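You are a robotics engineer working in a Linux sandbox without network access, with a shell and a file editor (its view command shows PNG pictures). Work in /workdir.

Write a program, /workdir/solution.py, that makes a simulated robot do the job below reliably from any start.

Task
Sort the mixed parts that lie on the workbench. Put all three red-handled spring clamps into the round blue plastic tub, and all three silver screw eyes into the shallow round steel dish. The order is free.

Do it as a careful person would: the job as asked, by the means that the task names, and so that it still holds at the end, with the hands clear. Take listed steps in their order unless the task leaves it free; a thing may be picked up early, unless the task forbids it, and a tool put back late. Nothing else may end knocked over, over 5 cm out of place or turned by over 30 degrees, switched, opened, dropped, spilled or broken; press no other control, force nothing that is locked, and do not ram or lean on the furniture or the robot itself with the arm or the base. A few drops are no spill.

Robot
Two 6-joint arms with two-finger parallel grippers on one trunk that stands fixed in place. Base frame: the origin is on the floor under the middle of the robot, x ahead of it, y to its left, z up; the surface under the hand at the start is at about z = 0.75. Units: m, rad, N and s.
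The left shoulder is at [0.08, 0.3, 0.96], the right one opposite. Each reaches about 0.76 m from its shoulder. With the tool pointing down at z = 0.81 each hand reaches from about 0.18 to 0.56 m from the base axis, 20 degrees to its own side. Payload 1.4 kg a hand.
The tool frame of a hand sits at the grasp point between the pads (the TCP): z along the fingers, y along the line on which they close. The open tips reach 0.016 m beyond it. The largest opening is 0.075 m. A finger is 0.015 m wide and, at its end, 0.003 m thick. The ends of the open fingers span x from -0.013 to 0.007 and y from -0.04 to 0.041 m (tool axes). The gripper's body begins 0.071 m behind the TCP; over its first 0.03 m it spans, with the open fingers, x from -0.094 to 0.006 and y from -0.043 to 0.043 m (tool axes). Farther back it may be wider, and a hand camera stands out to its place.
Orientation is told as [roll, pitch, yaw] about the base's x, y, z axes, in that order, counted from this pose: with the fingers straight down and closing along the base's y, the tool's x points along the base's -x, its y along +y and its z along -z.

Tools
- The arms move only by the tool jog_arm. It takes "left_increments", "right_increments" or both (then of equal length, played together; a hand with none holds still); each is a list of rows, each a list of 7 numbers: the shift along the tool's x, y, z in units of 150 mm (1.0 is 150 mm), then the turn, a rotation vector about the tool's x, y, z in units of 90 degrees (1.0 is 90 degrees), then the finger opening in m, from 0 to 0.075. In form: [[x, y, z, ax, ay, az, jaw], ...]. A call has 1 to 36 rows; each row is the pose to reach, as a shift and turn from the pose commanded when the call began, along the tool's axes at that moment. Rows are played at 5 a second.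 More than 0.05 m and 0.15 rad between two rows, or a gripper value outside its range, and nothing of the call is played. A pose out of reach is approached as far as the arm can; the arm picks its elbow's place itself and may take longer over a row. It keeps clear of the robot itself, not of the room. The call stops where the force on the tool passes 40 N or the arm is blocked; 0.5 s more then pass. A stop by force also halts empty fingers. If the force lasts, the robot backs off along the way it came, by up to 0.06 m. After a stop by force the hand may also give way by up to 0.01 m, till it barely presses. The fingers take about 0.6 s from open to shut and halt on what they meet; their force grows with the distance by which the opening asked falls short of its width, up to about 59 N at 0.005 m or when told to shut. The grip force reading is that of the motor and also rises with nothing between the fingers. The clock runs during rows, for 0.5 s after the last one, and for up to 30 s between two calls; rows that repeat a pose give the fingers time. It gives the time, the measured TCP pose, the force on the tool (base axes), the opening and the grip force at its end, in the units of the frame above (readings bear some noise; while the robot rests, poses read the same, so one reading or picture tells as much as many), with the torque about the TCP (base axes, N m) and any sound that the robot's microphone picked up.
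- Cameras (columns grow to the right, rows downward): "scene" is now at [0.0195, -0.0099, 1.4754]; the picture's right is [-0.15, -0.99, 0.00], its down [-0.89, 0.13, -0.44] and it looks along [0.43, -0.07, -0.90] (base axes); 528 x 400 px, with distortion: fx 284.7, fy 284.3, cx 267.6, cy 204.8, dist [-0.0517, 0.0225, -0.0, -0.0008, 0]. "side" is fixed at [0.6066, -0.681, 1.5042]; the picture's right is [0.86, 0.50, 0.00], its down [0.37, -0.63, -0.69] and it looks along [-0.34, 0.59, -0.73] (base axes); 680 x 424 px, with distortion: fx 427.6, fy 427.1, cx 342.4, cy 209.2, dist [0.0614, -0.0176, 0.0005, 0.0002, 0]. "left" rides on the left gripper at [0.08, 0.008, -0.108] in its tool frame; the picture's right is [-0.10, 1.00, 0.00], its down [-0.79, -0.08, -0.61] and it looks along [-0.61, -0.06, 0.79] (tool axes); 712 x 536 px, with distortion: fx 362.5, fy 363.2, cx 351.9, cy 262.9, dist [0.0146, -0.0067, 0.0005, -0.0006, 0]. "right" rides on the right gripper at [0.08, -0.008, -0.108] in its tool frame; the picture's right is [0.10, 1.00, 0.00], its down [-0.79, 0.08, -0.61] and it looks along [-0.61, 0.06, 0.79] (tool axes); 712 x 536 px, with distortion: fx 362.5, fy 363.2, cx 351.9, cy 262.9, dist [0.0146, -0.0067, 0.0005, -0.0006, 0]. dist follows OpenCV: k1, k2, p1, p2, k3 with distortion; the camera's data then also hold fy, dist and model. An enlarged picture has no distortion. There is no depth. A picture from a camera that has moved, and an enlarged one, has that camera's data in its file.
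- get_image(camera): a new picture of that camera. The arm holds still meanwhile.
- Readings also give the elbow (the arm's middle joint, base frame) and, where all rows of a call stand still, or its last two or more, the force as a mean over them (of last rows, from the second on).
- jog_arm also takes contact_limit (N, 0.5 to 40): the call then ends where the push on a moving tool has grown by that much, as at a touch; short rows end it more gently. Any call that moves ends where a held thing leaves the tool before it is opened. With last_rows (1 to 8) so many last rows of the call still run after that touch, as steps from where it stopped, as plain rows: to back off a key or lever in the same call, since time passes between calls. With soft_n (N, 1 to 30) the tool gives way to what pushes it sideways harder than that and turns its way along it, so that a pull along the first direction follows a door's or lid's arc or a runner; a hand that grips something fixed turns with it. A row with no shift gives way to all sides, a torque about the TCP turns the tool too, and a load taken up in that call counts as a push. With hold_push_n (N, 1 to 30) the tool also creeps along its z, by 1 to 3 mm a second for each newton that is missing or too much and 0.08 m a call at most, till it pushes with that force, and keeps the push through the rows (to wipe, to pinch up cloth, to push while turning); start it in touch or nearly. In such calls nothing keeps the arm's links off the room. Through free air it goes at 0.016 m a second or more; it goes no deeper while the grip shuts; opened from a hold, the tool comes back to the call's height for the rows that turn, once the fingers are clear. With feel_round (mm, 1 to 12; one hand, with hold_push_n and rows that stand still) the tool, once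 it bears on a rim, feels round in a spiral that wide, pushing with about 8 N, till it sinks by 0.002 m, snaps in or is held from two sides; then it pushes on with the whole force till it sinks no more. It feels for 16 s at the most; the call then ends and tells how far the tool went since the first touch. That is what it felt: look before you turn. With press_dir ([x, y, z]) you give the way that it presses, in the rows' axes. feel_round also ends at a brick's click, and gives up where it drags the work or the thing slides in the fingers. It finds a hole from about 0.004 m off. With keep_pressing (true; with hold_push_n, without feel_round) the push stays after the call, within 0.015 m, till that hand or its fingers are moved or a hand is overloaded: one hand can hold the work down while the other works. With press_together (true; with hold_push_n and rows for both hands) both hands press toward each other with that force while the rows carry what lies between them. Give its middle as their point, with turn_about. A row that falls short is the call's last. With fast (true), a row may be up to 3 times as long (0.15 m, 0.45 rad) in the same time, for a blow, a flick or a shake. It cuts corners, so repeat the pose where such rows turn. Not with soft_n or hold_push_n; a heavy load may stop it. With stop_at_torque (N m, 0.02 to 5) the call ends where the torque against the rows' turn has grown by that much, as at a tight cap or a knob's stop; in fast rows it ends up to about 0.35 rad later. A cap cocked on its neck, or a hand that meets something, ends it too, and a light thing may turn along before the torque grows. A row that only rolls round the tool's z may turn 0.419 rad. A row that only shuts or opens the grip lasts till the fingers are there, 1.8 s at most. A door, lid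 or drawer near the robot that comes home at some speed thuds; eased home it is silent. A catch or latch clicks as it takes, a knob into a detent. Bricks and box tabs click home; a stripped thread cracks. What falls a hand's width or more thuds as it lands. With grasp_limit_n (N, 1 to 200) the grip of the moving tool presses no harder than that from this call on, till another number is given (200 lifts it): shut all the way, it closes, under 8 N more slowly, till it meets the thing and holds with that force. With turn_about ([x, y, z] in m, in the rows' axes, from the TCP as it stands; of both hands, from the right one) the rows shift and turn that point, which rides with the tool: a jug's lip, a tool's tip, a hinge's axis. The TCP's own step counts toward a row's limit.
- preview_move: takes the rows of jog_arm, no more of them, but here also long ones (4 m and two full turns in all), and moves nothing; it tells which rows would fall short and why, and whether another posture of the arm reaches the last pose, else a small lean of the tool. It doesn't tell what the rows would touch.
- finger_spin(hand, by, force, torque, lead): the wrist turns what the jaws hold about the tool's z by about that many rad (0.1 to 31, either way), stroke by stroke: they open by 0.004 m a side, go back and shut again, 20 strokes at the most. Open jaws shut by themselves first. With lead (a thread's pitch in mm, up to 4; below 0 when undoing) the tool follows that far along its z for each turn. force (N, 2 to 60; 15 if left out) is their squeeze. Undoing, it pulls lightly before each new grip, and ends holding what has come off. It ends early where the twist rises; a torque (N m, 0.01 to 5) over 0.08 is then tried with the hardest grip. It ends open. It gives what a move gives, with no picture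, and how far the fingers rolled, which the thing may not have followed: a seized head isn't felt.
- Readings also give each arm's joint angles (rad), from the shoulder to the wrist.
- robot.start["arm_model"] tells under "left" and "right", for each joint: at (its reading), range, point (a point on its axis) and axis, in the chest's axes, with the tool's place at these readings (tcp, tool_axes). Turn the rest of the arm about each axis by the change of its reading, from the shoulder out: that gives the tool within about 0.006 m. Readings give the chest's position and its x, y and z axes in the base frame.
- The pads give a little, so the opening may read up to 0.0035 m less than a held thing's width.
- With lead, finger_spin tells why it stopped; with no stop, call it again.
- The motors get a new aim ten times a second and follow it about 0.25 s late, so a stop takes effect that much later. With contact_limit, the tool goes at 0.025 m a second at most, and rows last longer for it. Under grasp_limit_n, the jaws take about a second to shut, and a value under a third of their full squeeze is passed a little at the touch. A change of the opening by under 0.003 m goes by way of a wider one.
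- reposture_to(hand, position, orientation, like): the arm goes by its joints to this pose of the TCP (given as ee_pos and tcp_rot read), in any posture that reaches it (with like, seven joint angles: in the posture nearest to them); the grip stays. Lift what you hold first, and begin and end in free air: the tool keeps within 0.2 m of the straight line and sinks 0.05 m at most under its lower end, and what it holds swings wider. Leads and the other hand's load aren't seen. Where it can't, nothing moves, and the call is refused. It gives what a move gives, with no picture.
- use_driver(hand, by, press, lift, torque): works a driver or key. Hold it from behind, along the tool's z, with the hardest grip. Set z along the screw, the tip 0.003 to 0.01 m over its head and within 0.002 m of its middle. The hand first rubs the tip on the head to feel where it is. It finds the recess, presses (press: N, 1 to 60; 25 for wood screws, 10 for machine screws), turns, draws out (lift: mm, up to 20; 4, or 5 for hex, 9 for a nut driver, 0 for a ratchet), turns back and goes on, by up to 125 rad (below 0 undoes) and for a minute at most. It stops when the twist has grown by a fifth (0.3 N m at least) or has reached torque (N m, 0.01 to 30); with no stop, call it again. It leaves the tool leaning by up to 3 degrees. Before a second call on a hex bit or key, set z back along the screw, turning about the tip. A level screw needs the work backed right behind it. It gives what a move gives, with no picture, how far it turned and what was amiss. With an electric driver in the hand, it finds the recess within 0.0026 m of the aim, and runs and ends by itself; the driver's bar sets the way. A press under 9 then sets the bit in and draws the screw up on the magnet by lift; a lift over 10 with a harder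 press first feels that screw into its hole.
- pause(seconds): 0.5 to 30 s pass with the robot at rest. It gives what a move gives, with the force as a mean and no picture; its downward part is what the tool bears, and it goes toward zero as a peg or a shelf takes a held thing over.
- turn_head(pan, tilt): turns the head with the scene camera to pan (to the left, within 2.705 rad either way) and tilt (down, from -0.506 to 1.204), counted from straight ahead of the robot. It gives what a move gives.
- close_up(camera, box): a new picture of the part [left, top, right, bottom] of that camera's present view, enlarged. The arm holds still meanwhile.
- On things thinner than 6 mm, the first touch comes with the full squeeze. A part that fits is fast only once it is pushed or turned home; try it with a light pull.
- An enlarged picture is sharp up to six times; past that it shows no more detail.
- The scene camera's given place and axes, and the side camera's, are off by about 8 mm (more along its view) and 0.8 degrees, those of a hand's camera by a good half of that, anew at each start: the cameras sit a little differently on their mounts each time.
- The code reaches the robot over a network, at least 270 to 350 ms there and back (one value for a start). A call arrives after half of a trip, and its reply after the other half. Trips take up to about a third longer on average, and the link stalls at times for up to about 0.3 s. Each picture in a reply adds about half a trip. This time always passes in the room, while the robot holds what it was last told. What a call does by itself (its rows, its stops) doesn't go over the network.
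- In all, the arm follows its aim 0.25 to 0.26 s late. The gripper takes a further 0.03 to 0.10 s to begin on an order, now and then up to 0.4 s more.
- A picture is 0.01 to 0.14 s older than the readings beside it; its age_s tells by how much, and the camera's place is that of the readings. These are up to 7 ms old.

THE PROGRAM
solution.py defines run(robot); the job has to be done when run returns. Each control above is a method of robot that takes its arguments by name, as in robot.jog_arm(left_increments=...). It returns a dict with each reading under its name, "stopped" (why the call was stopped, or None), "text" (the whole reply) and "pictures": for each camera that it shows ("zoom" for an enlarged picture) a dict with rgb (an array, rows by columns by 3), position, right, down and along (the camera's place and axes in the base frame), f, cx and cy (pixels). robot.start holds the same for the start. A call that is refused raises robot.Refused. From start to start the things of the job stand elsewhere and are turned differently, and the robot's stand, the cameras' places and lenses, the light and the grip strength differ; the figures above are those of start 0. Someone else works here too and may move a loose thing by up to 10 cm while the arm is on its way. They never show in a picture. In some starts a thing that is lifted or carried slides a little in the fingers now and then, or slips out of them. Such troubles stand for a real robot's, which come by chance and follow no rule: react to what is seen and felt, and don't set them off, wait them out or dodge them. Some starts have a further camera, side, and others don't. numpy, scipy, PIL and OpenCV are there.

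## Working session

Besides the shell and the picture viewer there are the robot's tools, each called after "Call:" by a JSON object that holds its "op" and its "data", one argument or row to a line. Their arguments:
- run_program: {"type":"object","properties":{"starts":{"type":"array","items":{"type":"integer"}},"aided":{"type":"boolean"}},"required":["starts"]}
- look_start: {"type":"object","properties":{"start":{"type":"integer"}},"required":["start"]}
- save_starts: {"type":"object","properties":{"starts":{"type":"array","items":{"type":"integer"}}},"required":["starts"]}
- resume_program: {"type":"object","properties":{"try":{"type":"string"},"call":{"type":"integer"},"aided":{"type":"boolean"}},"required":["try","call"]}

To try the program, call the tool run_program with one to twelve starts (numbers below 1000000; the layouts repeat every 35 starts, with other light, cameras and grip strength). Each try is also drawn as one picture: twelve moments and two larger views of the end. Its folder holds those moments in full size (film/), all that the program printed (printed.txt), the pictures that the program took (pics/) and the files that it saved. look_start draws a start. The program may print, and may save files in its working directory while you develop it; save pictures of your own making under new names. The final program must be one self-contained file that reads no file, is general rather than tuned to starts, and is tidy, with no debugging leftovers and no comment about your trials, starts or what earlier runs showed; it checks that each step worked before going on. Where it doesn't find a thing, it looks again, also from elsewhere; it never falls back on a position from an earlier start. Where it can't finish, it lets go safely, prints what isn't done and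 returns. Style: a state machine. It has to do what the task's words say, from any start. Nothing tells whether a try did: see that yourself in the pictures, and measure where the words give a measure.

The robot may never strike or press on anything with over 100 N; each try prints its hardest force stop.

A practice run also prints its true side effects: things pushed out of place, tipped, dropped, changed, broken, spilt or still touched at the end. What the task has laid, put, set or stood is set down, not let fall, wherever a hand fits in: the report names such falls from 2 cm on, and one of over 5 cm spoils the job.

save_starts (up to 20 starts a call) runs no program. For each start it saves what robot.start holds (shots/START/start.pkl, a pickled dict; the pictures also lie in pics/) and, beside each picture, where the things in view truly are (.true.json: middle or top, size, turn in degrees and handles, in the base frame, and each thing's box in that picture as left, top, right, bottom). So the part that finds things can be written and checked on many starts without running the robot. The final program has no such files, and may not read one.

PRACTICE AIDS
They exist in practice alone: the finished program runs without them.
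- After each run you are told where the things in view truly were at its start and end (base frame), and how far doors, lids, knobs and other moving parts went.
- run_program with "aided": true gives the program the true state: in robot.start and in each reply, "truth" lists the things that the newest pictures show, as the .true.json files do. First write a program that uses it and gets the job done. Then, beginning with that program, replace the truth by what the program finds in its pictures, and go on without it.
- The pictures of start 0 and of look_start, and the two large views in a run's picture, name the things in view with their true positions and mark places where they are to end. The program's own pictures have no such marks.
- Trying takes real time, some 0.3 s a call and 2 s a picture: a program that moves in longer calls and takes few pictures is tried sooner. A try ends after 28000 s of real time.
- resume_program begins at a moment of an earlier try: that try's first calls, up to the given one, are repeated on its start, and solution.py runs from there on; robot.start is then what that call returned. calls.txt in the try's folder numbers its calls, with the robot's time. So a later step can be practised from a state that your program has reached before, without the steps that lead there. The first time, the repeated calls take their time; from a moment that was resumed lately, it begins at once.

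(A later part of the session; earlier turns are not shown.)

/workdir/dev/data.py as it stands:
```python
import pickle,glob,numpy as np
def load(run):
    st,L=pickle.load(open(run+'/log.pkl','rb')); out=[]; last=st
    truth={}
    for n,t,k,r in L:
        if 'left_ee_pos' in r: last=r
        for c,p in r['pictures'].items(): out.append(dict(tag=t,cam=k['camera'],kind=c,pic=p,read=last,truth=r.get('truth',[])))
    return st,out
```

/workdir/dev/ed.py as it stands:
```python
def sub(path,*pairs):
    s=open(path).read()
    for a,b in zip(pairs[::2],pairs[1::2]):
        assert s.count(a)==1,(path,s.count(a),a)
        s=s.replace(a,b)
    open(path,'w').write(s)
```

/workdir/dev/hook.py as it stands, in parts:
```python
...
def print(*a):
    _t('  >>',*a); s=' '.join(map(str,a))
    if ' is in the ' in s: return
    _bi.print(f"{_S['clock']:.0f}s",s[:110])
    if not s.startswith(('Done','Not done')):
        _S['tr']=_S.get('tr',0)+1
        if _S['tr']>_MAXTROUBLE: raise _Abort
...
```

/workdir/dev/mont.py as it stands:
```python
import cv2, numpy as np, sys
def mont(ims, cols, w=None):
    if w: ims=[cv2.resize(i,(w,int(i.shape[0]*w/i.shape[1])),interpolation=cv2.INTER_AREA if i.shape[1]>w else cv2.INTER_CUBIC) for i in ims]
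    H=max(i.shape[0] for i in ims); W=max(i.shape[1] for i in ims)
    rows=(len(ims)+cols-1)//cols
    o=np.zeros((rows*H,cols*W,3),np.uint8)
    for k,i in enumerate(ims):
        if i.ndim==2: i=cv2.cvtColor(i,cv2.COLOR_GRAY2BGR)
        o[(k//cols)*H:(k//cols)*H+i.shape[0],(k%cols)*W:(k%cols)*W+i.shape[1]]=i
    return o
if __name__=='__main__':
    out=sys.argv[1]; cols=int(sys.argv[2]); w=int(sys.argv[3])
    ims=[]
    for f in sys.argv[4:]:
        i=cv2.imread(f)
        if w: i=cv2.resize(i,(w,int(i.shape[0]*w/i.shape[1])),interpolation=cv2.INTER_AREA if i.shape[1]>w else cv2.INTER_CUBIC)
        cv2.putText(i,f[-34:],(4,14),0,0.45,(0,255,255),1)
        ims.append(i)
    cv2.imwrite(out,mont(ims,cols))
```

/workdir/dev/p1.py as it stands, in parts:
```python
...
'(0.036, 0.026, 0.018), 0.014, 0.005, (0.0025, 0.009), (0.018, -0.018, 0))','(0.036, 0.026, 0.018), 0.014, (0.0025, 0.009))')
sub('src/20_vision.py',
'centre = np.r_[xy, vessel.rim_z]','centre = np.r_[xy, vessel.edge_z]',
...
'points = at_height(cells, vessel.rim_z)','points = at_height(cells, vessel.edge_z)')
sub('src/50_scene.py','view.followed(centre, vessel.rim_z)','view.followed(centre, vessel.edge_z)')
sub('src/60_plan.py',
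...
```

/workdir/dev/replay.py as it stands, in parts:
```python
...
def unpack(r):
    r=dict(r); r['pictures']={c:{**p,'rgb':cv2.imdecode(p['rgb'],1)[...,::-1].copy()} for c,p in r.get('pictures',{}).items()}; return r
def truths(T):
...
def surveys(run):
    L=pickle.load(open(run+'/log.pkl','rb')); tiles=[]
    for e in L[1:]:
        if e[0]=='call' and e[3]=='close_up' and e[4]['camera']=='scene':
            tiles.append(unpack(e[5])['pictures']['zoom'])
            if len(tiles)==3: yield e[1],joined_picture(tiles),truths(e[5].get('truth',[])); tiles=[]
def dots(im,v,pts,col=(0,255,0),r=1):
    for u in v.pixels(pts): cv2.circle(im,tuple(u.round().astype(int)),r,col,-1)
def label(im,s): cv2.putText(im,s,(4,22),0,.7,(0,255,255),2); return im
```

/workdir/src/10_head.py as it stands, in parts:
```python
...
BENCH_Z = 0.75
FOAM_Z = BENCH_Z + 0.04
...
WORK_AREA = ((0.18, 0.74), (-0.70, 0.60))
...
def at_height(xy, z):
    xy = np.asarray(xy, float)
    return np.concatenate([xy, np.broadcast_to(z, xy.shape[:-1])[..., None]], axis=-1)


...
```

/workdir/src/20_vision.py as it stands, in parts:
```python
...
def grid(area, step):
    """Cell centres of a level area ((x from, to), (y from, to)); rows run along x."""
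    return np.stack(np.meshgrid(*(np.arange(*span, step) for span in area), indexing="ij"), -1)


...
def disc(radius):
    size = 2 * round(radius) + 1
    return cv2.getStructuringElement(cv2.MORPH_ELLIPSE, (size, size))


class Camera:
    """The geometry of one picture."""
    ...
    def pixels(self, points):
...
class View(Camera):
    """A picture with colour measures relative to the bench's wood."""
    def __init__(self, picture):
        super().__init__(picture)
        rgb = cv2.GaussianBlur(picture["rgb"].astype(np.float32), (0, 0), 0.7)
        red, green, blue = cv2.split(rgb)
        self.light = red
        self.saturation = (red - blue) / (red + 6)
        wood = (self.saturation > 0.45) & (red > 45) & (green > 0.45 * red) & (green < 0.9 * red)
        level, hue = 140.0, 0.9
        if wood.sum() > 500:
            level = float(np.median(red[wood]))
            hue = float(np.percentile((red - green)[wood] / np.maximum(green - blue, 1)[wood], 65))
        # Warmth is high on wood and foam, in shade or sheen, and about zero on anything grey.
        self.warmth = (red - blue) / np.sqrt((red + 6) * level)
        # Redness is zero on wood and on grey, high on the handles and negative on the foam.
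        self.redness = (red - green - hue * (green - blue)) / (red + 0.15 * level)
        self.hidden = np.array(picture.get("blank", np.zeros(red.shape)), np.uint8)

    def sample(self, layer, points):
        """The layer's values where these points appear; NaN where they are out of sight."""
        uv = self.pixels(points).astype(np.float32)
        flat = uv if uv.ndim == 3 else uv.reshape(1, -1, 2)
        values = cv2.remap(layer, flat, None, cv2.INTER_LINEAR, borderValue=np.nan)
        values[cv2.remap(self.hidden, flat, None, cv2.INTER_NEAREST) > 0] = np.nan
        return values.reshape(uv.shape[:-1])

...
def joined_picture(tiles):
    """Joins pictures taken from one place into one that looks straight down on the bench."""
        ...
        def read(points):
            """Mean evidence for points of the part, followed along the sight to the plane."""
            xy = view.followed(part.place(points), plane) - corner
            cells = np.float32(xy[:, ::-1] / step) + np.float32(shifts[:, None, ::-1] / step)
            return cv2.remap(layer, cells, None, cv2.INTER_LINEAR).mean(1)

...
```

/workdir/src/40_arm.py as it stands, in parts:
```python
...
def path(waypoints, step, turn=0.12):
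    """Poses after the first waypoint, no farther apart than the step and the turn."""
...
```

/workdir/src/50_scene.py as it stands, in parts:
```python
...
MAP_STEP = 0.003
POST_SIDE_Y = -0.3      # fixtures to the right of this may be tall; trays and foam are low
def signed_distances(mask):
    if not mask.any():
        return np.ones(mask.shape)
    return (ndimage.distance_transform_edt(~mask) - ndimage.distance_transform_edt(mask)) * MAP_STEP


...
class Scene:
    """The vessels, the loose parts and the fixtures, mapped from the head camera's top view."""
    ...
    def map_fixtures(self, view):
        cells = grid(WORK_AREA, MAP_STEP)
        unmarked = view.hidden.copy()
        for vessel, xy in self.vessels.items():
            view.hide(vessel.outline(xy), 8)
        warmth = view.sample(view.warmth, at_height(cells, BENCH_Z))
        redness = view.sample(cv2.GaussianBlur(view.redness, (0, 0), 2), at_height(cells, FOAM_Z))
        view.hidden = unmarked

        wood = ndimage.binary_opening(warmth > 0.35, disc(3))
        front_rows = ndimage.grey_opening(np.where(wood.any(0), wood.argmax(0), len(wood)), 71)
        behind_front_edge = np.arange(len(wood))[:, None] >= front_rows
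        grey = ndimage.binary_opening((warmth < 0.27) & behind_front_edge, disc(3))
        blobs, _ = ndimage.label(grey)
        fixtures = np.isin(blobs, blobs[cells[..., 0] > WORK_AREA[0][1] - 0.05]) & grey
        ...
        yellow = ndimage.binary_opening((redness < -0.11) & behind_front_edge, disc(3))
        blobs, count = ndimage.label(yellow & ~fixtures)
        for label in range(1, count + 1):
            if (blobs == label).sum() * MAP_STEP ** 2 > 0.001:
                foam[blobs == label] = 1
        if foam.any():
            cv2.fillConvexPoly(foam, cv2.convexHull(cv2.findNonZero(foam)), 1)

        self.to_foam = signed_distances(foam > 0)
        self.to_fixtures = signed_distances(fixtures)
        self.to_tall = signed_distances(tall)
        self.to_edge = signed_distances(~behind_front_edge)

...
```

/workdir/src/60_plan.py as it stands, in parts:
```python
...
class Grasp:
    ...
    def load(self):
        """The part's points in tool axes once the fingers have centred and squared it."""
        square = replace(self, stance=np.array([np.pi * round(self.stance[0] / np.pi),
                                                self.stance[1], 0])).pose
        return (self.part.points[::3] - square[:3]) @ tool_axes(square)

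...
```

View /workdir/dev/m1.png

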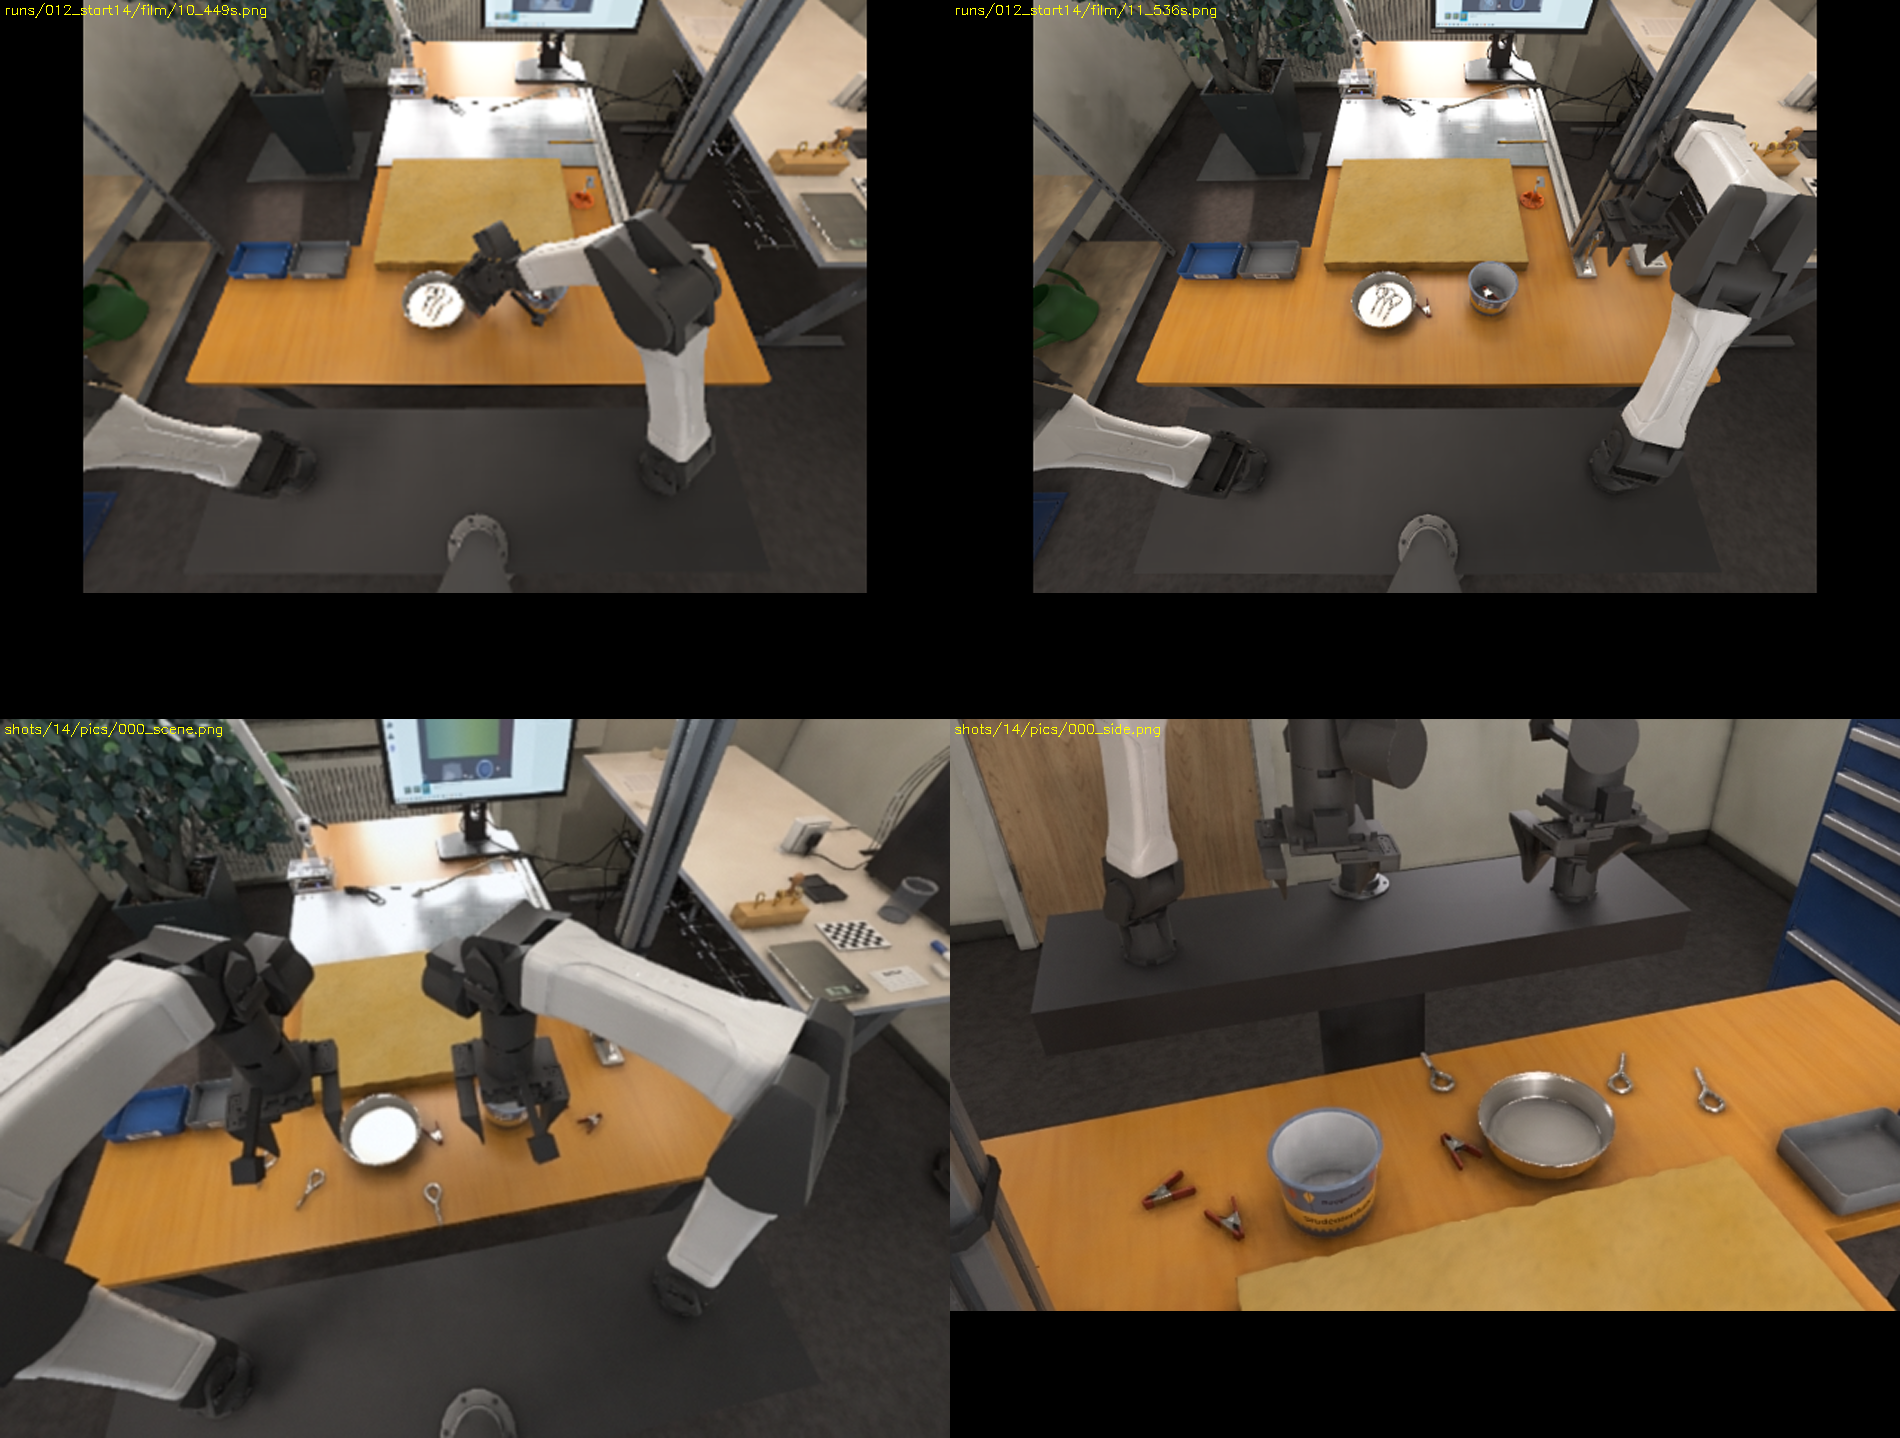

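```bash
cd /workdir && sed -n '296,392p' runs/012_start14/trace.txt | cut -c1-190
```

```text
== survey t=286 right pose [452 -140 871]/0.38 0.32 -0.00 aim [454 -138 880]/0.38 0.33 -0.00 herr 4.3
  161 289.3 jog r n8 [321 -300 938]/-0.00 0.11 -0.01 F [5 1 1] w74.7   
  162 291.2 rep r n0 [129 -551 983]/-1.29 0.01 -0.01 F [-1 6 -3] w74.7   
     find_vessel ('tub', '[459 -140 828]') 0.1s
     find_vessel ('dish', '[437 102 788]') 0.1s
     find_parts clamp[418 3]y-2.78 s0.46 0.4s
     find_parts w eye[657 -401]y-0.70 s0.51 1.8s
== choose t=291 right pose [129 -551 979]/-1.29 0.01 -0.01 aim [130 -550 980]/-1.30 0.00 0.00 herr 4.3
     plan_grasp ('r', 'clamp[418 3]y-2.78 s0.46', ('[421 4 750]/0.86 0.70 0.00', [3.64, 0.7, 0.0], 0.05, 3.36)) 0.4s
     plan_release ('[469 -134 782]/0.38 0.46 0.00', 3.77) 0.7s
     plan_grasp ('l', 'clamp[418 3]y-2.78 s0.46', ('[421 4 750]/0.61 0.70 0.00', [3.39, 0.7, 0.0], 0.033, 3.88)) 0.2s
     plan_release ('[470 -155 782]/-0.84 0.70 0.00', 4.96) 0.3s
== approach t=291 right pose [129 -551 979]/-1.29 0.01 -0.01 aim [130 -550 980]/-1.30 0.00 0.00 herr 4.3
  166 301.0 rep r n0 [322 -299 943]/-0.01 0.10 0.01 F [3 0 1] w74.7   
  167 preview_move  log#227 {'every row is in reach': ''}
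  168 304.8 jog r n13 [353 -77 883]/0.86 0.70 -0.00 F [-0 -1 4] w74.7   
  169 get_image right log#229 
     find_parts clampU[432 72]y0.95 s0.75 clamp[420 23]y-2.67 s0.63 0.3s
     find_vessel ('tub', '[444 -136 846]') 0.0s
     find_vessel ('dish', '[422 111 800]') 0.0s
     plan_grasp ('r', 'clamp[420 23]y-2.67 s0.63', ('[422 25 750]/0.72 0.70 0.00', [3.39, 0.7, 0.0], 0.04, 3.25)) 0.3s
== descend t=305 right pose [352 -78 879]/0.86 0.70 -0.00 aim [353 -76 875]/0.86 0.70 0.00 herr 4.3
  170 307.2 jog r n2 [340 -48 877]/0.72 0.69 0.00 F [-1 -2 -1] w40.0   
  171 311.1 jog r n15 [420 22 789]/0.72 0.70 -0.00 F [-5 -6 4] w39.9   
  172 get_image right log#235 
     find_parts clampU[390 -5]y0.82 s0.91 clampU[422 -1]y0.68 s0.80 0.3s
  173 314.0 jog r n6 [427 4 785]/0.93 0.70 -0.00 F [4 4 -1] w40.1   
  174 318.4 jog r n18 [433 10 774]/0.93 0.74 -0.00 F [-2 -3 7] w40.1 {'hold_push_n': 4}  
  175 get_image right log#239 
     find_parts clamp[400 -28]y-2.56 s0.43 0.1s
  176 320.5 jog r n3 [421 2 775]/0.93 0.68 0.02 F [0 2 -5] w40.1   
  177 322.1 jog r n4 [415 -7 779]/0.93 0.65 0.01 F [3 1 -3] w40.1   
  178 325.0 jog r n10 [420 -3 773]/0.93 0.68 0.00 F [-4 -2 6] w40.1 {'hold_push_n': 4}  
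  179 get_image right log#244 
     find_parts clampU[389 -46]y1.67 s0.70 0.1s
  180 327.0 jog r n3 [412 -10 782]/0.93 0.64 0.02 F [1 0 -2] w40.1   
  181 328.2 jog r n2 [415 -7 784]/0.93 0.65 0.01 F [-2 0 -2] w40.1   
  182 331.5 jog r n12 [424 -0 773]/0.93 0.69 0.00 F [-2 -1 6] w40.1 {'hold_push_n': 4}  
  183 get_image right log#249 
     find_parts clampU[389 -48]y1.68 s0.68 0.1s
== grip t=332 right pose [423 -1 750]/0.93 0.70 0.00 aim [419 -6 740]/0.93 0.67 0.00 herr 22.8
  184 333.6 jog r n2 [424 0 773]/0.93 0.70 0.00 F [-1 0 4] w0.0   
  185 335.2 jog r n2 [431 0 774]/0.92 0.71 -0.02 F [0 -0 4] w40.1   
  >> spring clamp: the fingers didn't get a good hold
== survey t=335 right pose [431 0 751]/0.92 0.71 -0.02 aim [419 -6 740]/0.93 0.67 0.00 herr 22.8
  186 337.6 jog r n8 [419 -9 891]/0.92 0.66 0.00 F [0 -0 -3] w40.1   
  187 341.1 jog r n13 [319 -298 958]/-0.00 0.10 0.00 F [-1 0 -2] w40.1   
  188 343.0 rep r n0 [129 -550 1003]/-1.29 0.01 -0.00 F [-1 4 -4] w40.1   
     find_vessel ('tub', '[459 -141 827]') 0.1s
     find_vessel ('dish', '[439 107 788]') 0.1s
     find_parts clamp[425 10]y-2.72 s0.44 0.6s
     find_parts w eye[656 -401]y-0.71 s0.51 1.0s
== choose t=343 right pose [129 -550 980]/-1.29 0.01 -0.00 aim [130 -550 980]/-1.30 0.00 0.00 herr 22.8
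     plan_grasp ('r', 'clamp[425 10]y-2.72 s0.44', ('[428 11 750]/0.92 0.70 0.00', [3.64, 0.7, 0.0], 0.05, 3.99)) 0.3s
     plan_release ('[469 -134 782]/0.38 0.46 0.00', 3.77) 2.5s
     plan_grasp ('l', 'clamp[425 10]y-2.72 s0.44', ('[428 11 752]/0.42 0.70 0.15', [3.14, 0.7, 0.15], 0.033, 4.87)) 0.2s
     plan_release ('[470 -155 782]/-0.84 0.70 0.00', 4.96) 0.3s
== approach t=343 right pose [129 -550 980]/-1.29 0.01 -0.00 aim [130 -550 980]/-1.30 0.00 0.00 herr 22.8
  192 357.2 rep r n0 [323 -299 962]/-0.00 0.10 0.01 F [3 -1 1] w40.1   
  193 preview_move  log#264 {'every row is in reach': ''}
  194 361.0 jog r n13 [365 -75 902]/0.90 0.70 -0.00 F [-1 -0 2] w74.9   
  195 get_image right log#266 
     find_parts clamp[414 8]y-2.61 s0.69 clampU[421 51]y1.10 s0.45 0.3s
     find_vessel ('tub', '[442 -140 831]') 0.1s
     find_vessel ('dish', None) 0.1s
     plan_grasp ('r', 'clamp[414 8]y-2.61 s0.69', ('[417 9 750]/1.03 0.70 0.00', [3.64, 0.7, 0.0], 0.05, 3.78)) 0.6s
== descend t=361 right pose [364 -76 879]/0.91 0.71 -0.00 aim [364 -72 875]/0.92 0.70 0.00 herr 22.8
  196 363.8 jog r n1 [362 -82 899]/1.02 0.71 -0.00 F [1 1 1] w50.0   
  197 367.6 jog r n15 [415 7 804]/1.03 0.70 0.01 F [-4 -3 1] w50.0   
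  198 get_image right log#272 
     find_parts clamp[409 -6]y-2.58 s0.73 clampU[411 30]y1.02 s0.42 0.3s
  199 369.9 jog r n3 [413 -1 798]/1.05 0.69 -0.00 F [1 1 -1] w50.0   
  200 374.0 jog r n16 [417 1 762]/1.05 0.71 -0.01 F [-3 0 6] w49.8 {'hold_push_n': 4}  
  201 get_image right log#276 
     find_parts clampU[400 -38]y1.88 s0.69 clamp[415 3]y1.17 s0.50 0.3s
  >> spring clamp: it doesn't lie as it was seen to
== survey t=374 right pose [415 -1 750]/1.05 0.71 -0.01 aim [415 -1 740]/1.06 0.70 -0.01 herr 12.5
  202 377.2 jog r n8 [414 -2 885]/1.05 0.69 -0.00 F [1 1 -3] w50.1   
  203 380.9 jog r n14 [318 -298 954]/0.00 0.10 0.00 F [-4 -0 -2] w50.1   
  204 382.7 rep r n0 [129 -550 992]/-1.29 0.01 -0.00 F [-0 5 -3] w50.1   
     find_vessel ('tub', '[459 -140 828]') 0.1s
     find_vessel ('dish', '[439 107 788]') 0.1s
     find_parts clamp[425 10]y-2.72 s0.44 0.5s
     find_parts w eye[656 -401]y-0.70 s0.52 0.8s
== choose t=383 right pose [129 -550 980]/-1.29 0.01 -0.00 aim [130 -550 980]/-1.30 0.00 0.00 herr 12.5
== search t=383 right pose [129 -550 980]/-1.29 0.01 -0.00 aim [130 -550 980]/-1.30 0.00 0.00 herr 12.5
  208 392.3 rep r n0 [321 -299 951]/-0.00 0.10 0.01 F [5 -0 2] w50.1   
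  209 395.1 jog r n10 [520 -194 921]/1.07 0.21 -0.01 F [-12 -3 -3] w75.0   
  210 get_image right log#290 
     find_parts clampU[433 5]y1.53 s0.74 0.2s
     find_parts  0.1s
== choose t=395 right pose [519 -194 909]/1.07 0.21 -0.01 aim [520 -191 905]/1.08 0.20 0.00 herr 12.5
     plan_grasp ('r', 'clampU[433 5]y1.53 s0.74', ('[433 5 754]/1.53 0.22 -0.15', [0.0, 0.22, -0.15], 0.05, 2.73)) 0.2s
     plan_release ('[458 -139 782]/0.38 0.22 0.00', 3.6) 1.0s
     plan_grasp ('l', 'clampU[433 5]y1.53 s0.74', ('[433 5 754]/-1.36 0.22 0.15', [3.39, 0.22, 0.15], 0.05, 2.12)) 0.2s
     plan_release ('[474 -159 785]/-0.84 0.70 0.00', 4.41) 0.3s
== approach t=395 right pose [519 -194 909]/1.07 0.21 -0.01 aim [520 -191 905]/1.08 0.20 0.00 herr 12.5
```

```bash
cd /workdir && cat > dev/t6.py <<'E'
exec(open('dev/replay.py').read())
ims=[]
for run in ['runs/012_start14','runs/012_start6','runs/012_start0','runs/012_start1','runs/010_start5','runs/010_start13']:
    n,pic,T=list(surveys(run))[-1]; v=View(pic); im=np.clip(pic['rgb'],0,255).astype(np.uint8).copy(); S=Scene(v,{})
    cells=at_height(grid(WORK_AREA,MAP_STEP),BENCH_Z)
    for layer,col in((S.to_fixtures,(0,255,255)),(S.to_tall,(255,0,0)),(S.to_foam,(0,255,0))):
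        dots(im,v,cells[(layer<0)&(layer>-.0035)],col,1)
    t=cells[S.to_tall<0]; print(run,'tall x from',t[:,0].min().round(3) if len(t) else None, t[t[:,0]<t[:,0].min()+.01][:,1].round(3)[[0,-1]] if len(t) else '')
    ims.append(label(np.ascontiguousarray(im[::-1,::-1][:,600:]),run[5:]))
cv2.imwrite('dev/m1.png',mont(ims,3,630)[...,::-1])
L=pickle.load(open('runs/012_start14/log.pkl','rb')); r=L[-1][5]; print({k:v for k,v in r.items() if k.startswith(('right','the','stop'))})
print(L[0][1]['arm_model']['right'])
E
rm -f dev/m1.png; python dev/t6.py
```

```text
runs/012_start14 tall x from 0.276 [-0.658 -0.64 ]
runs/012_start6 tall x from 0.597 [-0.523 -0.484]
runs/012_start0 tall x from 0.555 [-0.484 -0.448]
runs/012_start1 tall x from 0.672 [-0.49  -0.451]
runs/010_start5 tall x from 0.546 [-0.544 -0.505]
runs/010_start13 tall x from 0.636 [-0.487 -0.445]
{'stopped': 'stopped in row 7 (right hand): the arm was blocked; the commanded pose is now the measured one', 'right_ee_pos': [0.4323, -0.404, 0.9422], 'right_tcp_rot': [0.004, -0.006, 0.093], 'right_ft_force': [-0.4, 0.3, 1.0], 'right_torque': [0.03, 0.08, -0.01], 'right_gripper_width': 0.0749, 'right_gripper_force': 0.1, 'right_joint angles': [-0.237, 0.627, 0.0, 1.148, 1.361, 1.566, -0.33], 'right_elbow': [0.231, -0.3415, 1.1774], "right joints allow a turn about the tool's z of": [2.443, -1.745], 'the right forearm leant on something, up to 57 N': '', 'stops so far': 1, 'stopped in row 7 (right hand)': 'the arm was blocked; the commanded pose is now the measured one'}
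{'at': [0.70564, 0.17401, 0.0, 1.44932, 1.5125, 1.57411, 0.70389], 'range': [[-2.58309, 3.01942], [-1.53589, 2.05949], [0.0, 0.0], [0.03491, 3.05433], [-1.53589, 1.53589], [0.03491, 3.10669], [-2.05949, 2.05949]], 'point': [[0.06, -0.3, -0.0409], [0.0752, -0.287, 0.0], [0.0752, -0.287, 0.0], [0.11, -0.2574, 0.26], [0.2986, -0.0967, 0.3071], [0.329, -0.0708, 0.2333], [0.2992, -0.0964, 0.1978]], 'axis': [[0.0, 0.0, 1.0], [-0.6485, 0.7612, 0.0], [0.0, 0.0, 0.0], [-0.6485, 0.7612, 0.0], [-0.6485, 0.7612, 0.0], [-0.7612, -0.6485, -0.0058], [0.0065, 0.0012, -1.0]], 'slides': [False, False, False, False, False, False, False], 'tcp': [0.2561, -0.0963, 0.0665], 'tool_axes': [[-1.0, -0.0017, -0.0065], [-0.0017, 1.0, 0.0012], [0.0065, 0.0012, -1.0]]}
```

View /workdir/dev/m1.png

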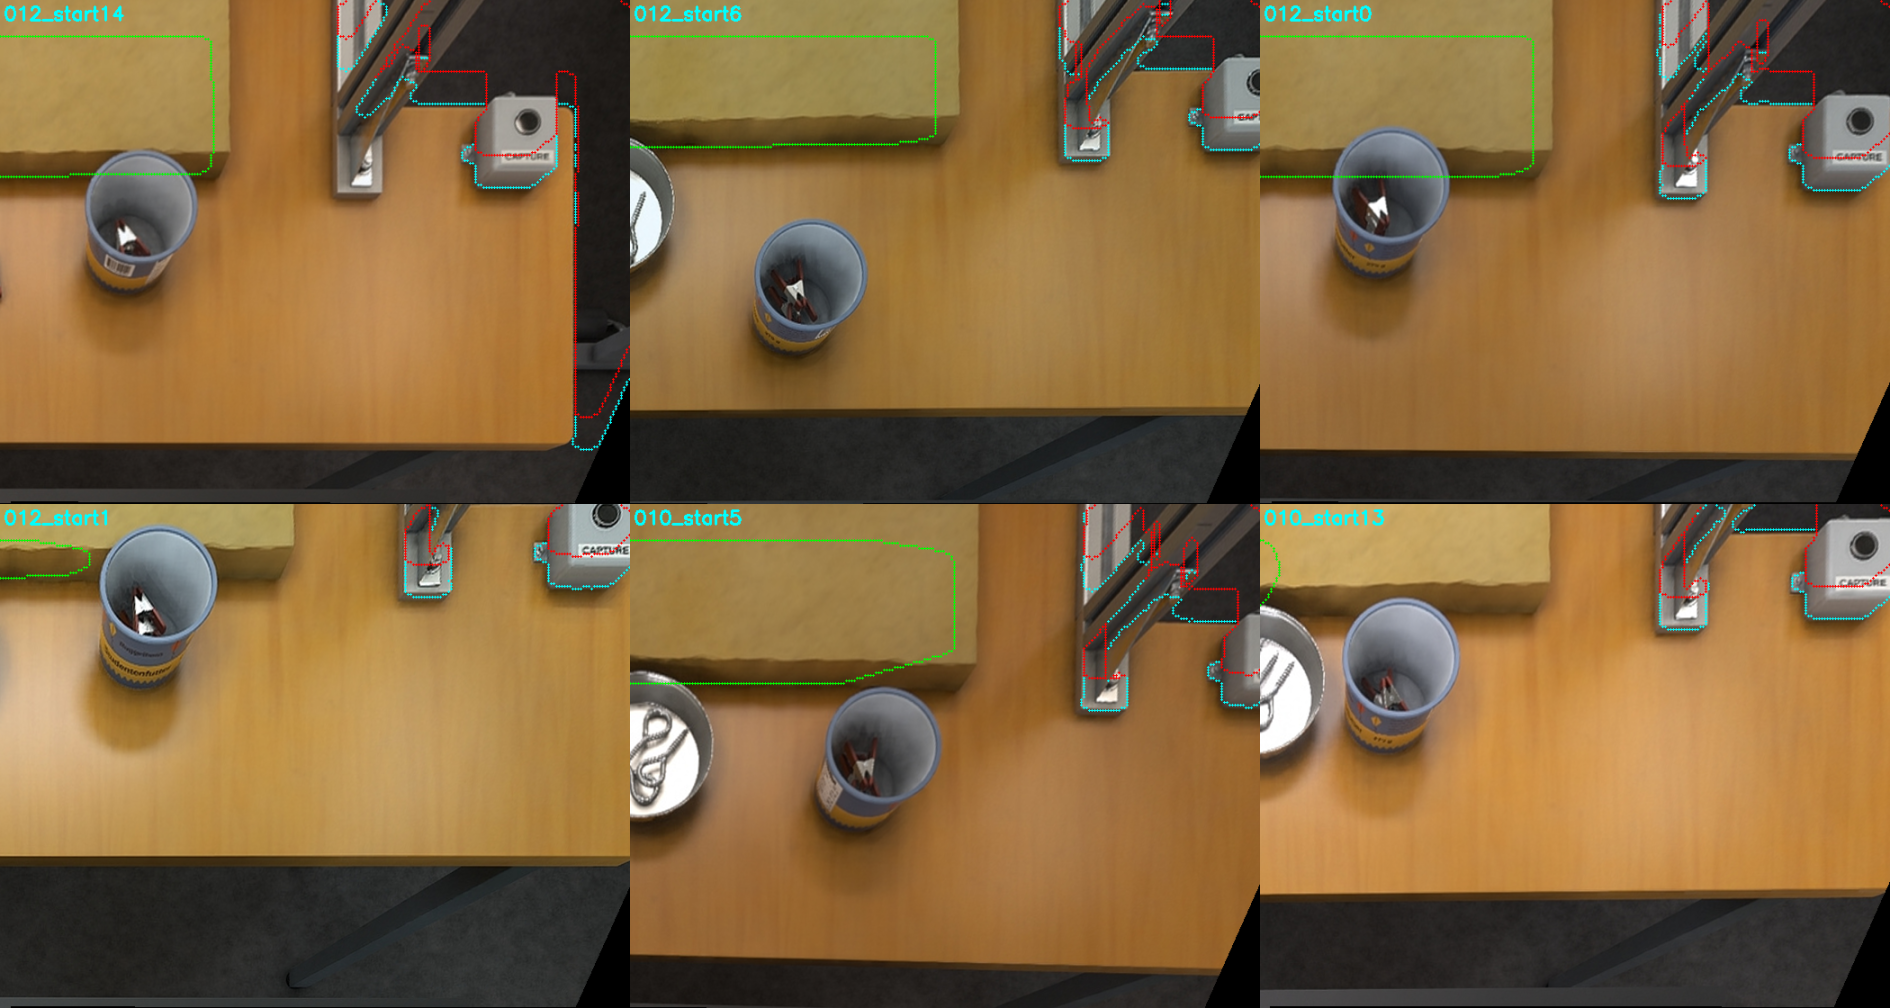

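```bash
cd /workdir && cat dev/tv.py | head -30; cat > dev/tops.py <<'E'
"""cache of top views (first and last survey) of all runs -> dev/tops/NAME.pkl"""
exec(open('dev/replay.py').read())
import os; os.makedirs('dev/tops',exist_ok=True)
from data import load
def save(name,pic,T):
    pic=dict(pic); pic['rgb']=np.clip(pic['rgb'],0,255).round().astype(np.uint8)
    pickle.dump((pic,[(t[0].name,t[1],t[2]) for t in T]),open(f'dev/tops/{name}.pkl','wb'))
for run in sorted(glob.glob('runs/0*_start*')):
    k=int(run[5:8]); s=run.split('start')[1]
    if k<10 or os.path.exists(f'dev/tops/{s}.pkl') or not os.path.exists(run+'/log.pkl'): continue
    for n,pic,T in surveys(run): save(s,pic,T); break
for run in sorted(glob.glob('runs/005_start*')):
    s=run.split('start')[1]
    if os.path.exists(f'dev/tops/{s}.pkl'): continue
    st,out=load(run); z=[o for o in out if o['cam']=='scene' and o['kind']=='zoom'][:3]
    save(s,joined_picture([o['pic'] for o in z]),truths(sum((o['truth'] for o in z),[])))
E
python dev/tops.py; ls dev/tops; cat > dev/t7.py <<'E'
exec(open('dev/replay.py').read())
ims=[]
for f in sorted(glob.glob('dev/tops/*.pkl')):
    pic,T=pickle.load(open(f,'rb')); v=View(pic)
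    r,g,b=cv2.split(cv2.GaussianBlur(pic['rgb'].astype(np.float32),(0,0),2))
    hue=np.arctan2(g-b,r-g); warm=v.warmth>.35
    m=np.median(hue[warm&(np.arange(len(hue))[:,None]<300)])
    im=np.clip((hue-m)*500+100,0,255).astype(np.uint8); im[~warm]=0
    im=cv2.applyColorMap(im,cv2.COLORMAP_JET)
    ims.append(label(np.ascontiguousarray(im[::-1,::-1]),f[9:-4]+f' {m:.2f}'))
cv2.imwrite('dev/m1.png',mont(ims,3,630))
E
rm -f dev/m1.png; python dev/t7.py
```

```text
import sys,time,glob,pickle; sys.path.insert(0,'dev')
exec(compile(''.join(open(f).read() for f in sorted(glob.glob('src/*.py'))),'solution.py','exec'))
from data import *; from mont import *
def truths(T):
    o=[]
    for t in T:
        if t['name']=='screw eye': o.append((EYE,np.array(t['centre'][:2]),np.radians(t['yaw'])))
        if t['name']=='spring clamp':
            y=np.radians(t['yaw']); o.append((CLAMP,np.array(t['centre'][:2])+turned(np.array([.0045,-.0078]),y),y))
        if t['name']=='nut tub': o.append((TUB,np.array(t['centre'][:2]),0))
        if t['name']=='steel parts dish': o.append((DISH,np.array(t['centre'][:2]),0))
    return o
def draw_scene(pic,sc):
    im=pic['rgb'].astype(np.uint8)[...,::-1].copy(); c=Camera(pic)
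    cells=grid(WORK_AREA,.001)
    for layer,col in ((sc.to_foam,(0,255,0)),(sc.to_fixtures,(255,255,0)),(sc.to_tall,(0,0,255)),(sc.to_edge,(255,0,255))):
        m=(sc.lookup(layer,cells)<0).astype(np.uint8); cv2.drawContours(im,cv2.findContours(m,cv2.RETR_LIST,cv2.CHAIN_APPROX_NONE)[0],-1,col,2)
    for V,xy in sc.vessels.items():
        for u in c.pixels(V.outline(xy)): cv2.circle(im,tuple(u.round().astype(int)),1,(0,255,0),-1)
    for p in sc.parts:
        for u in c.pixels(p.points): cv2.circle(im,tuple(u.round().astype(int)),1,(0,255,0) if p.score>p.kind.scores[1] else (255,0,0),-1)
    return im[::-1,::-1].copy()
if __name__=='__main__':
  ims=[]
  for s in (1,2,5,10,13,14,16,17):
    st,D=load(f'runs/005_start{s}'); T=truths(D[0]['truth'])
    class R: start=st
    t0=time.time(); pic=joined_picture([d['pic'] for d in D if d['tag']=='survey']); sc=Scene(View(pic),{}); out=''
    def near(k,xy): return min([t for t in T if t[0] is k],key=lambda t:np.linalg.norm(t[1]-xy))
    for p in sc.parts:
0.pkl
1.pkl
10.pkl
13.pkl
14.pkl
16.pkl
17.pkl
2.pkl
5.pkl
6.pkl
```

View /workdir/dev/m1.png

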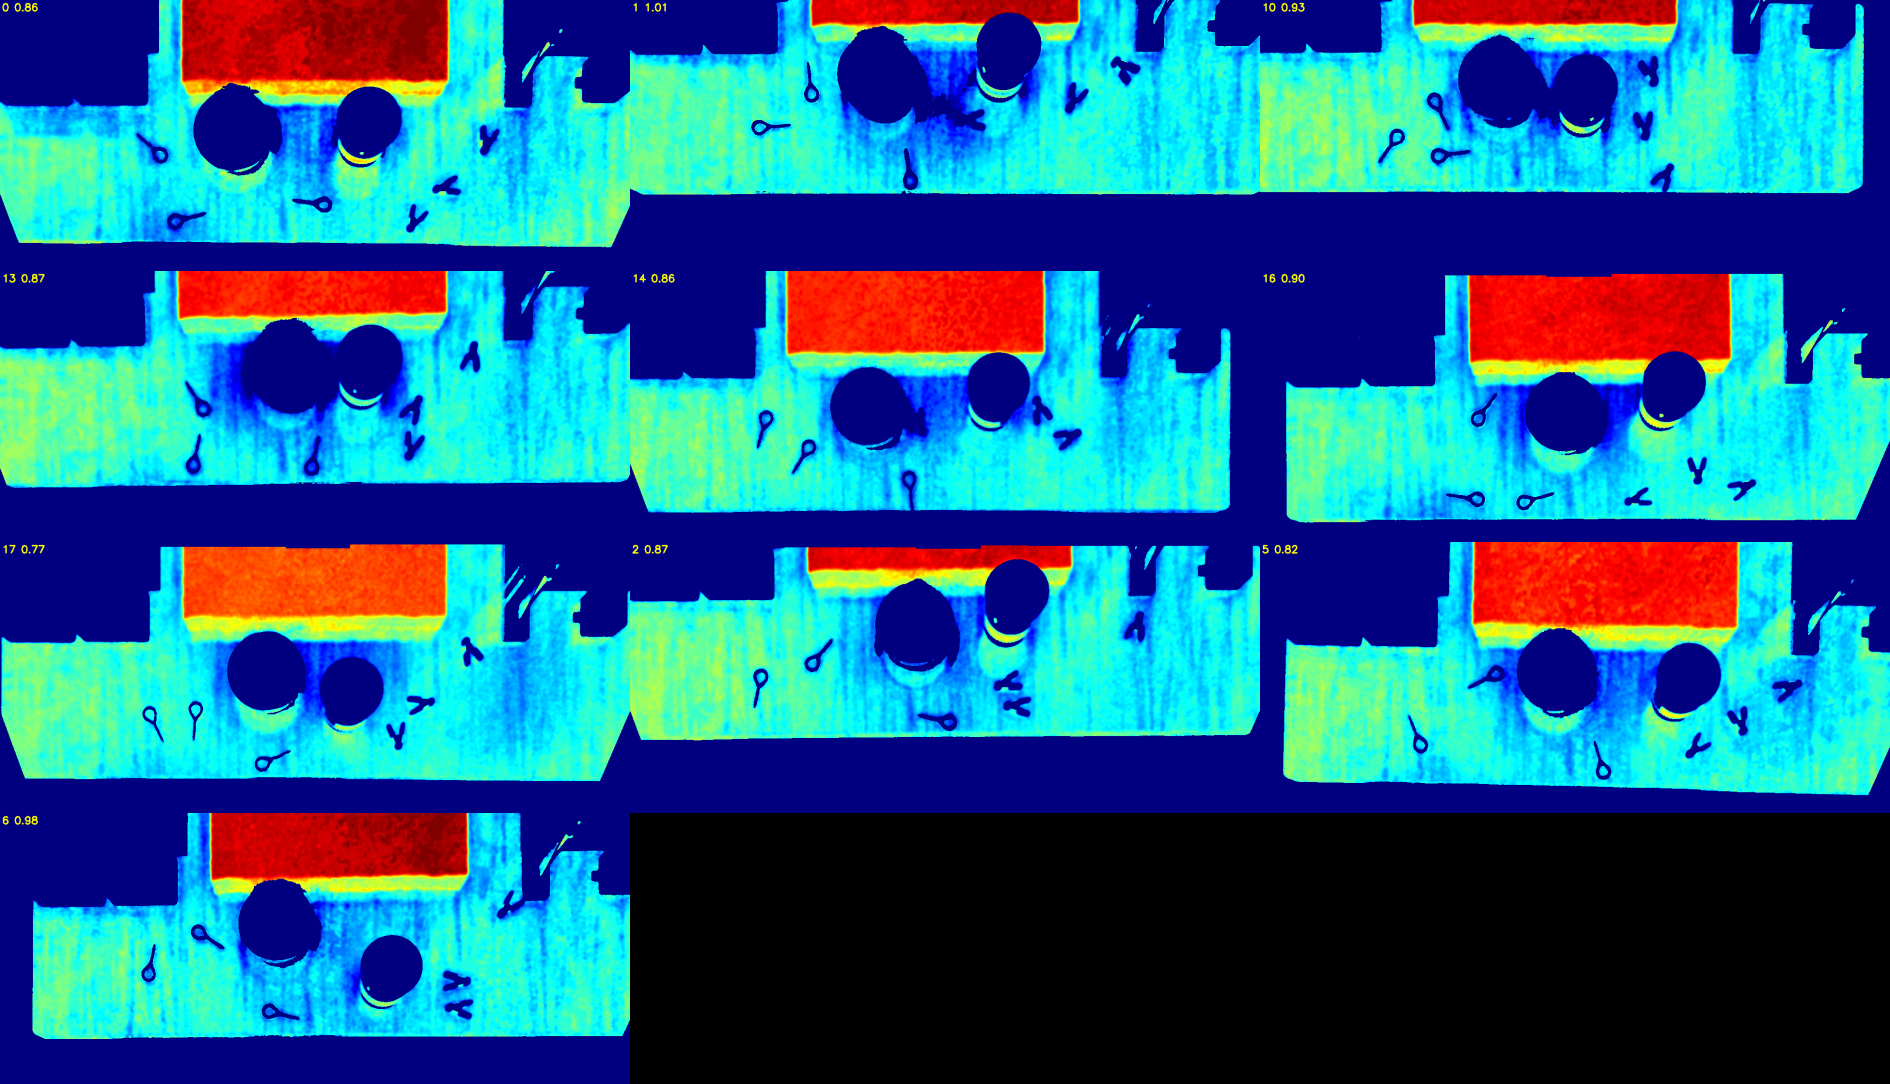

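```bash
cd /workdir && cat > dev/p2.py <<'E'
import sys; sys.path.insert(0,'dev')
from ed import sub
sub('src/20_vision.py',
'''        self.hidden = np.array(''','''        self.yellowness = np.arctan2(green - blue, red - green)
        self.hidden = np.array(''',
'''        # Redness is zero on wood and on grey, high on the handles and negative on the foam.
''','''        # Redness is zero on wood and on grey, and high on the handles.
''')
s=open('src/50_scene.py').read()
a=s.index('        redness = view.sample(cv2.Gauss'); b=s.index('        self.to_foam = ')
s=s[:a]+'''        yellowness = view.sample(cv2.blur(view.yellowness, (5, 5)), at_height(cells, FOAM_Z))
        view.hidden = unmarked

        wood = ndimage.binary_opening(warmth > 0.35, disc(3))
        front_rows = ndimage.grey_opening(np.where(wood.any(0), wood.argmax(0), len(wood)), 71)
        depth = (np.arange(len(wood))[:, None] - front_rows) * MAP_STEP     # from the front edge
        grey = ndimage.binary_opening((warmth < 0.27) & (depth >= 0), disc(3))
        post_side = cells[..., 1] < POST_SIDE_Y
        at_the_back = (cells[..., 0] > WORK_AREA[0][1] - 0.05) | (post_side & (depth > 0.2))
        fixtures = ndimage.binary_propagation(grey & at_the_back, mask=grey)
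        # The post mirrors the wood, so all that lies a little behind its foot is taken for tall.
        tall = np.cumsum(fixtures & post_side, axis=0).astype(bool).cumsum(0) * MAP_STEP > 0.035

        yellow = yellowness > np.nanmedian(yellowness[wood & (depth < 0.2)]) + 0.14
        foam = np.uint8(ndimage.binary_opening(yellow & wood & (depth > 0.2) & ~post_side, disc(4)))
        if foam.any():
            cv2.fillConvexPoly(foam, cv2.convexHull(cv2.findNonZero(foam)), 1)

'''+s[b:]
s=s.replace('signed_distances(~behind_front_edge)','signed_distances(depth < 0)')
open('src/50_scene.py','w').write(s)
E
python dev/p2.py; cat > dev/t6.py <<'E'
exec(open('dev/replay.py').read())
ims=[]
for f in sorted(glob.glob('dev/tops/*.pkl')):
    pic,T=pickle.load(open(f,'rb')); v=View(pic); im=pic['rgb'].copy(); S=Scene(v,{})
    cells=grid(WORK_AREA,MAP_STEP)
    for layer,col,z in((S.to_fixtures,(0,255,255),BENCH_Z),(S.to_tall,(255,0,0),BENCH_Z),(S.to_foam,(0,255,0),FOAM_Z),(S.to_edge,(255,0,255),BENCH_Z)):
        dots(im,v,at_height(cells[(layer<0)&(layer>-.0035)],z),col,2)
    print(f,[(p.kind.name[-3:],round(p.score,2)) for p in S.parts])
    ims.append(label(np.ascontiguousarray(im[::-1,::-1]),f[9:]))
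cv2.imwrite('dev/m1.png',mont(ims,3,630)[...,::-1])
E
rm -f dev/m1.png dev/m2.png; python dev/t6.py| sed 's/np.float[0-9]*//g'
cat > dev/t8.py <<'E'
exec(open('dev/replay.py').read())
run=sys.argv[1]; ns=list(map(int,sys.argv[2:])); ims=[]
L=pickle.load(open(run+'/log.pkl','rb'))
for i,e in enumerate(L):
    if e[0]=='call' and e[1] in ns:
        pic=list(unpack(e[5])['pictures'].values())[0]; im=pic['rgb'].copy(); c=Camera(pic)
        for f in L[i+1:i+3]:
            if f[0]=='find_parts':
                c.origin,c.axes=f[2],f[3]
                for p,s in f[4]: dots(im,c,p[::2],(0,255,0),1); cv2.putText(im,f'{s:.2f}',tuple(c.pixels(p[0]).astype(int)+[15,0]),0,.6,(0,255,255),2)
                break
        ims.append(label(im[:400,56:656].copy(),str(e[1])))
cv2.imwrite('dev/m2.png',mont(ims,3,600)[...,::-1])
E
python dev/t8.py runs/012_start14 169 172 175 195 198 201 210 258 261
```

```text
dev/tops/0.pkl [('amp', (0.74)), ('amp', (0.66)), ('amp', (0.64)), ('amp', (0.32)), ('eye', (1.18)), ('eye', (1.18)), ('eye', (1.18)), ('eye', (0.58))]
dev/tops/1.pkl [('amp', (0.94)), ('amp', (0.72)), ('amp', (0.72)), ('eye', (1.18)), ('eye', (1.18)), ('eye', (1.17))]
dev/tops/10.pkl [('amp', (0.83)), ('amp', (0.82)), ('amp', (0.8)), ('eye', (1.19)), ('eye', (1.18)), ('eye', (1.18))]
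dev/tops/13.pkl [('amp', (0.86)), ('amp', (0.74)), ('amp', (0.73)), ('eye', (1.15)), ('eye', (1.15)), ('eye', (1.15))]
dev/tops/14.pkl [('amp', (0.83)), ('amp', (0.79)), ('amp', (0.45)), ('eye', (1.14)), ('eye', (1.12)), ('eye', (1.11)), ('eye', (0.51))]
dev/tops/16.pkl [('amp', (0.86)), ('amp', (0.79)), ('amp', (0.74)), ('eye', (1.16)), ('eye', (1.16)), ('eye', (1.13)), ('eye', (0.55))]
dev/tops/17.pkl [('amp', (1.0)), ('amp', (0.93)), ('amp', (0.79)), ('eye', (1.05)), ('eye', (1.01)), ('eye', (0.95))]
dev/tops/2.pkl [('amp', (0.83)), ('amp', (0.78)), ('amp', (0.61)), ('amp', (0.31)), ('eye', (1.17)), ('eye', (1.15)), ('eye', (1.14))]
dev/tops/5.pkl [('amp', (0.9)), ('amp', (0.68)), ('amp', (0.62)), ('eye', (1.11)), ('eye', (1.11)), ('eye', (1.1))]
dev/tops/6.pkl [('amp', (0.9)), ('amp', (0.88)), ('amp', (0.74)), ('eye', (1.18)), ('eye', (1.18)), ('eye', (1.16))]
```

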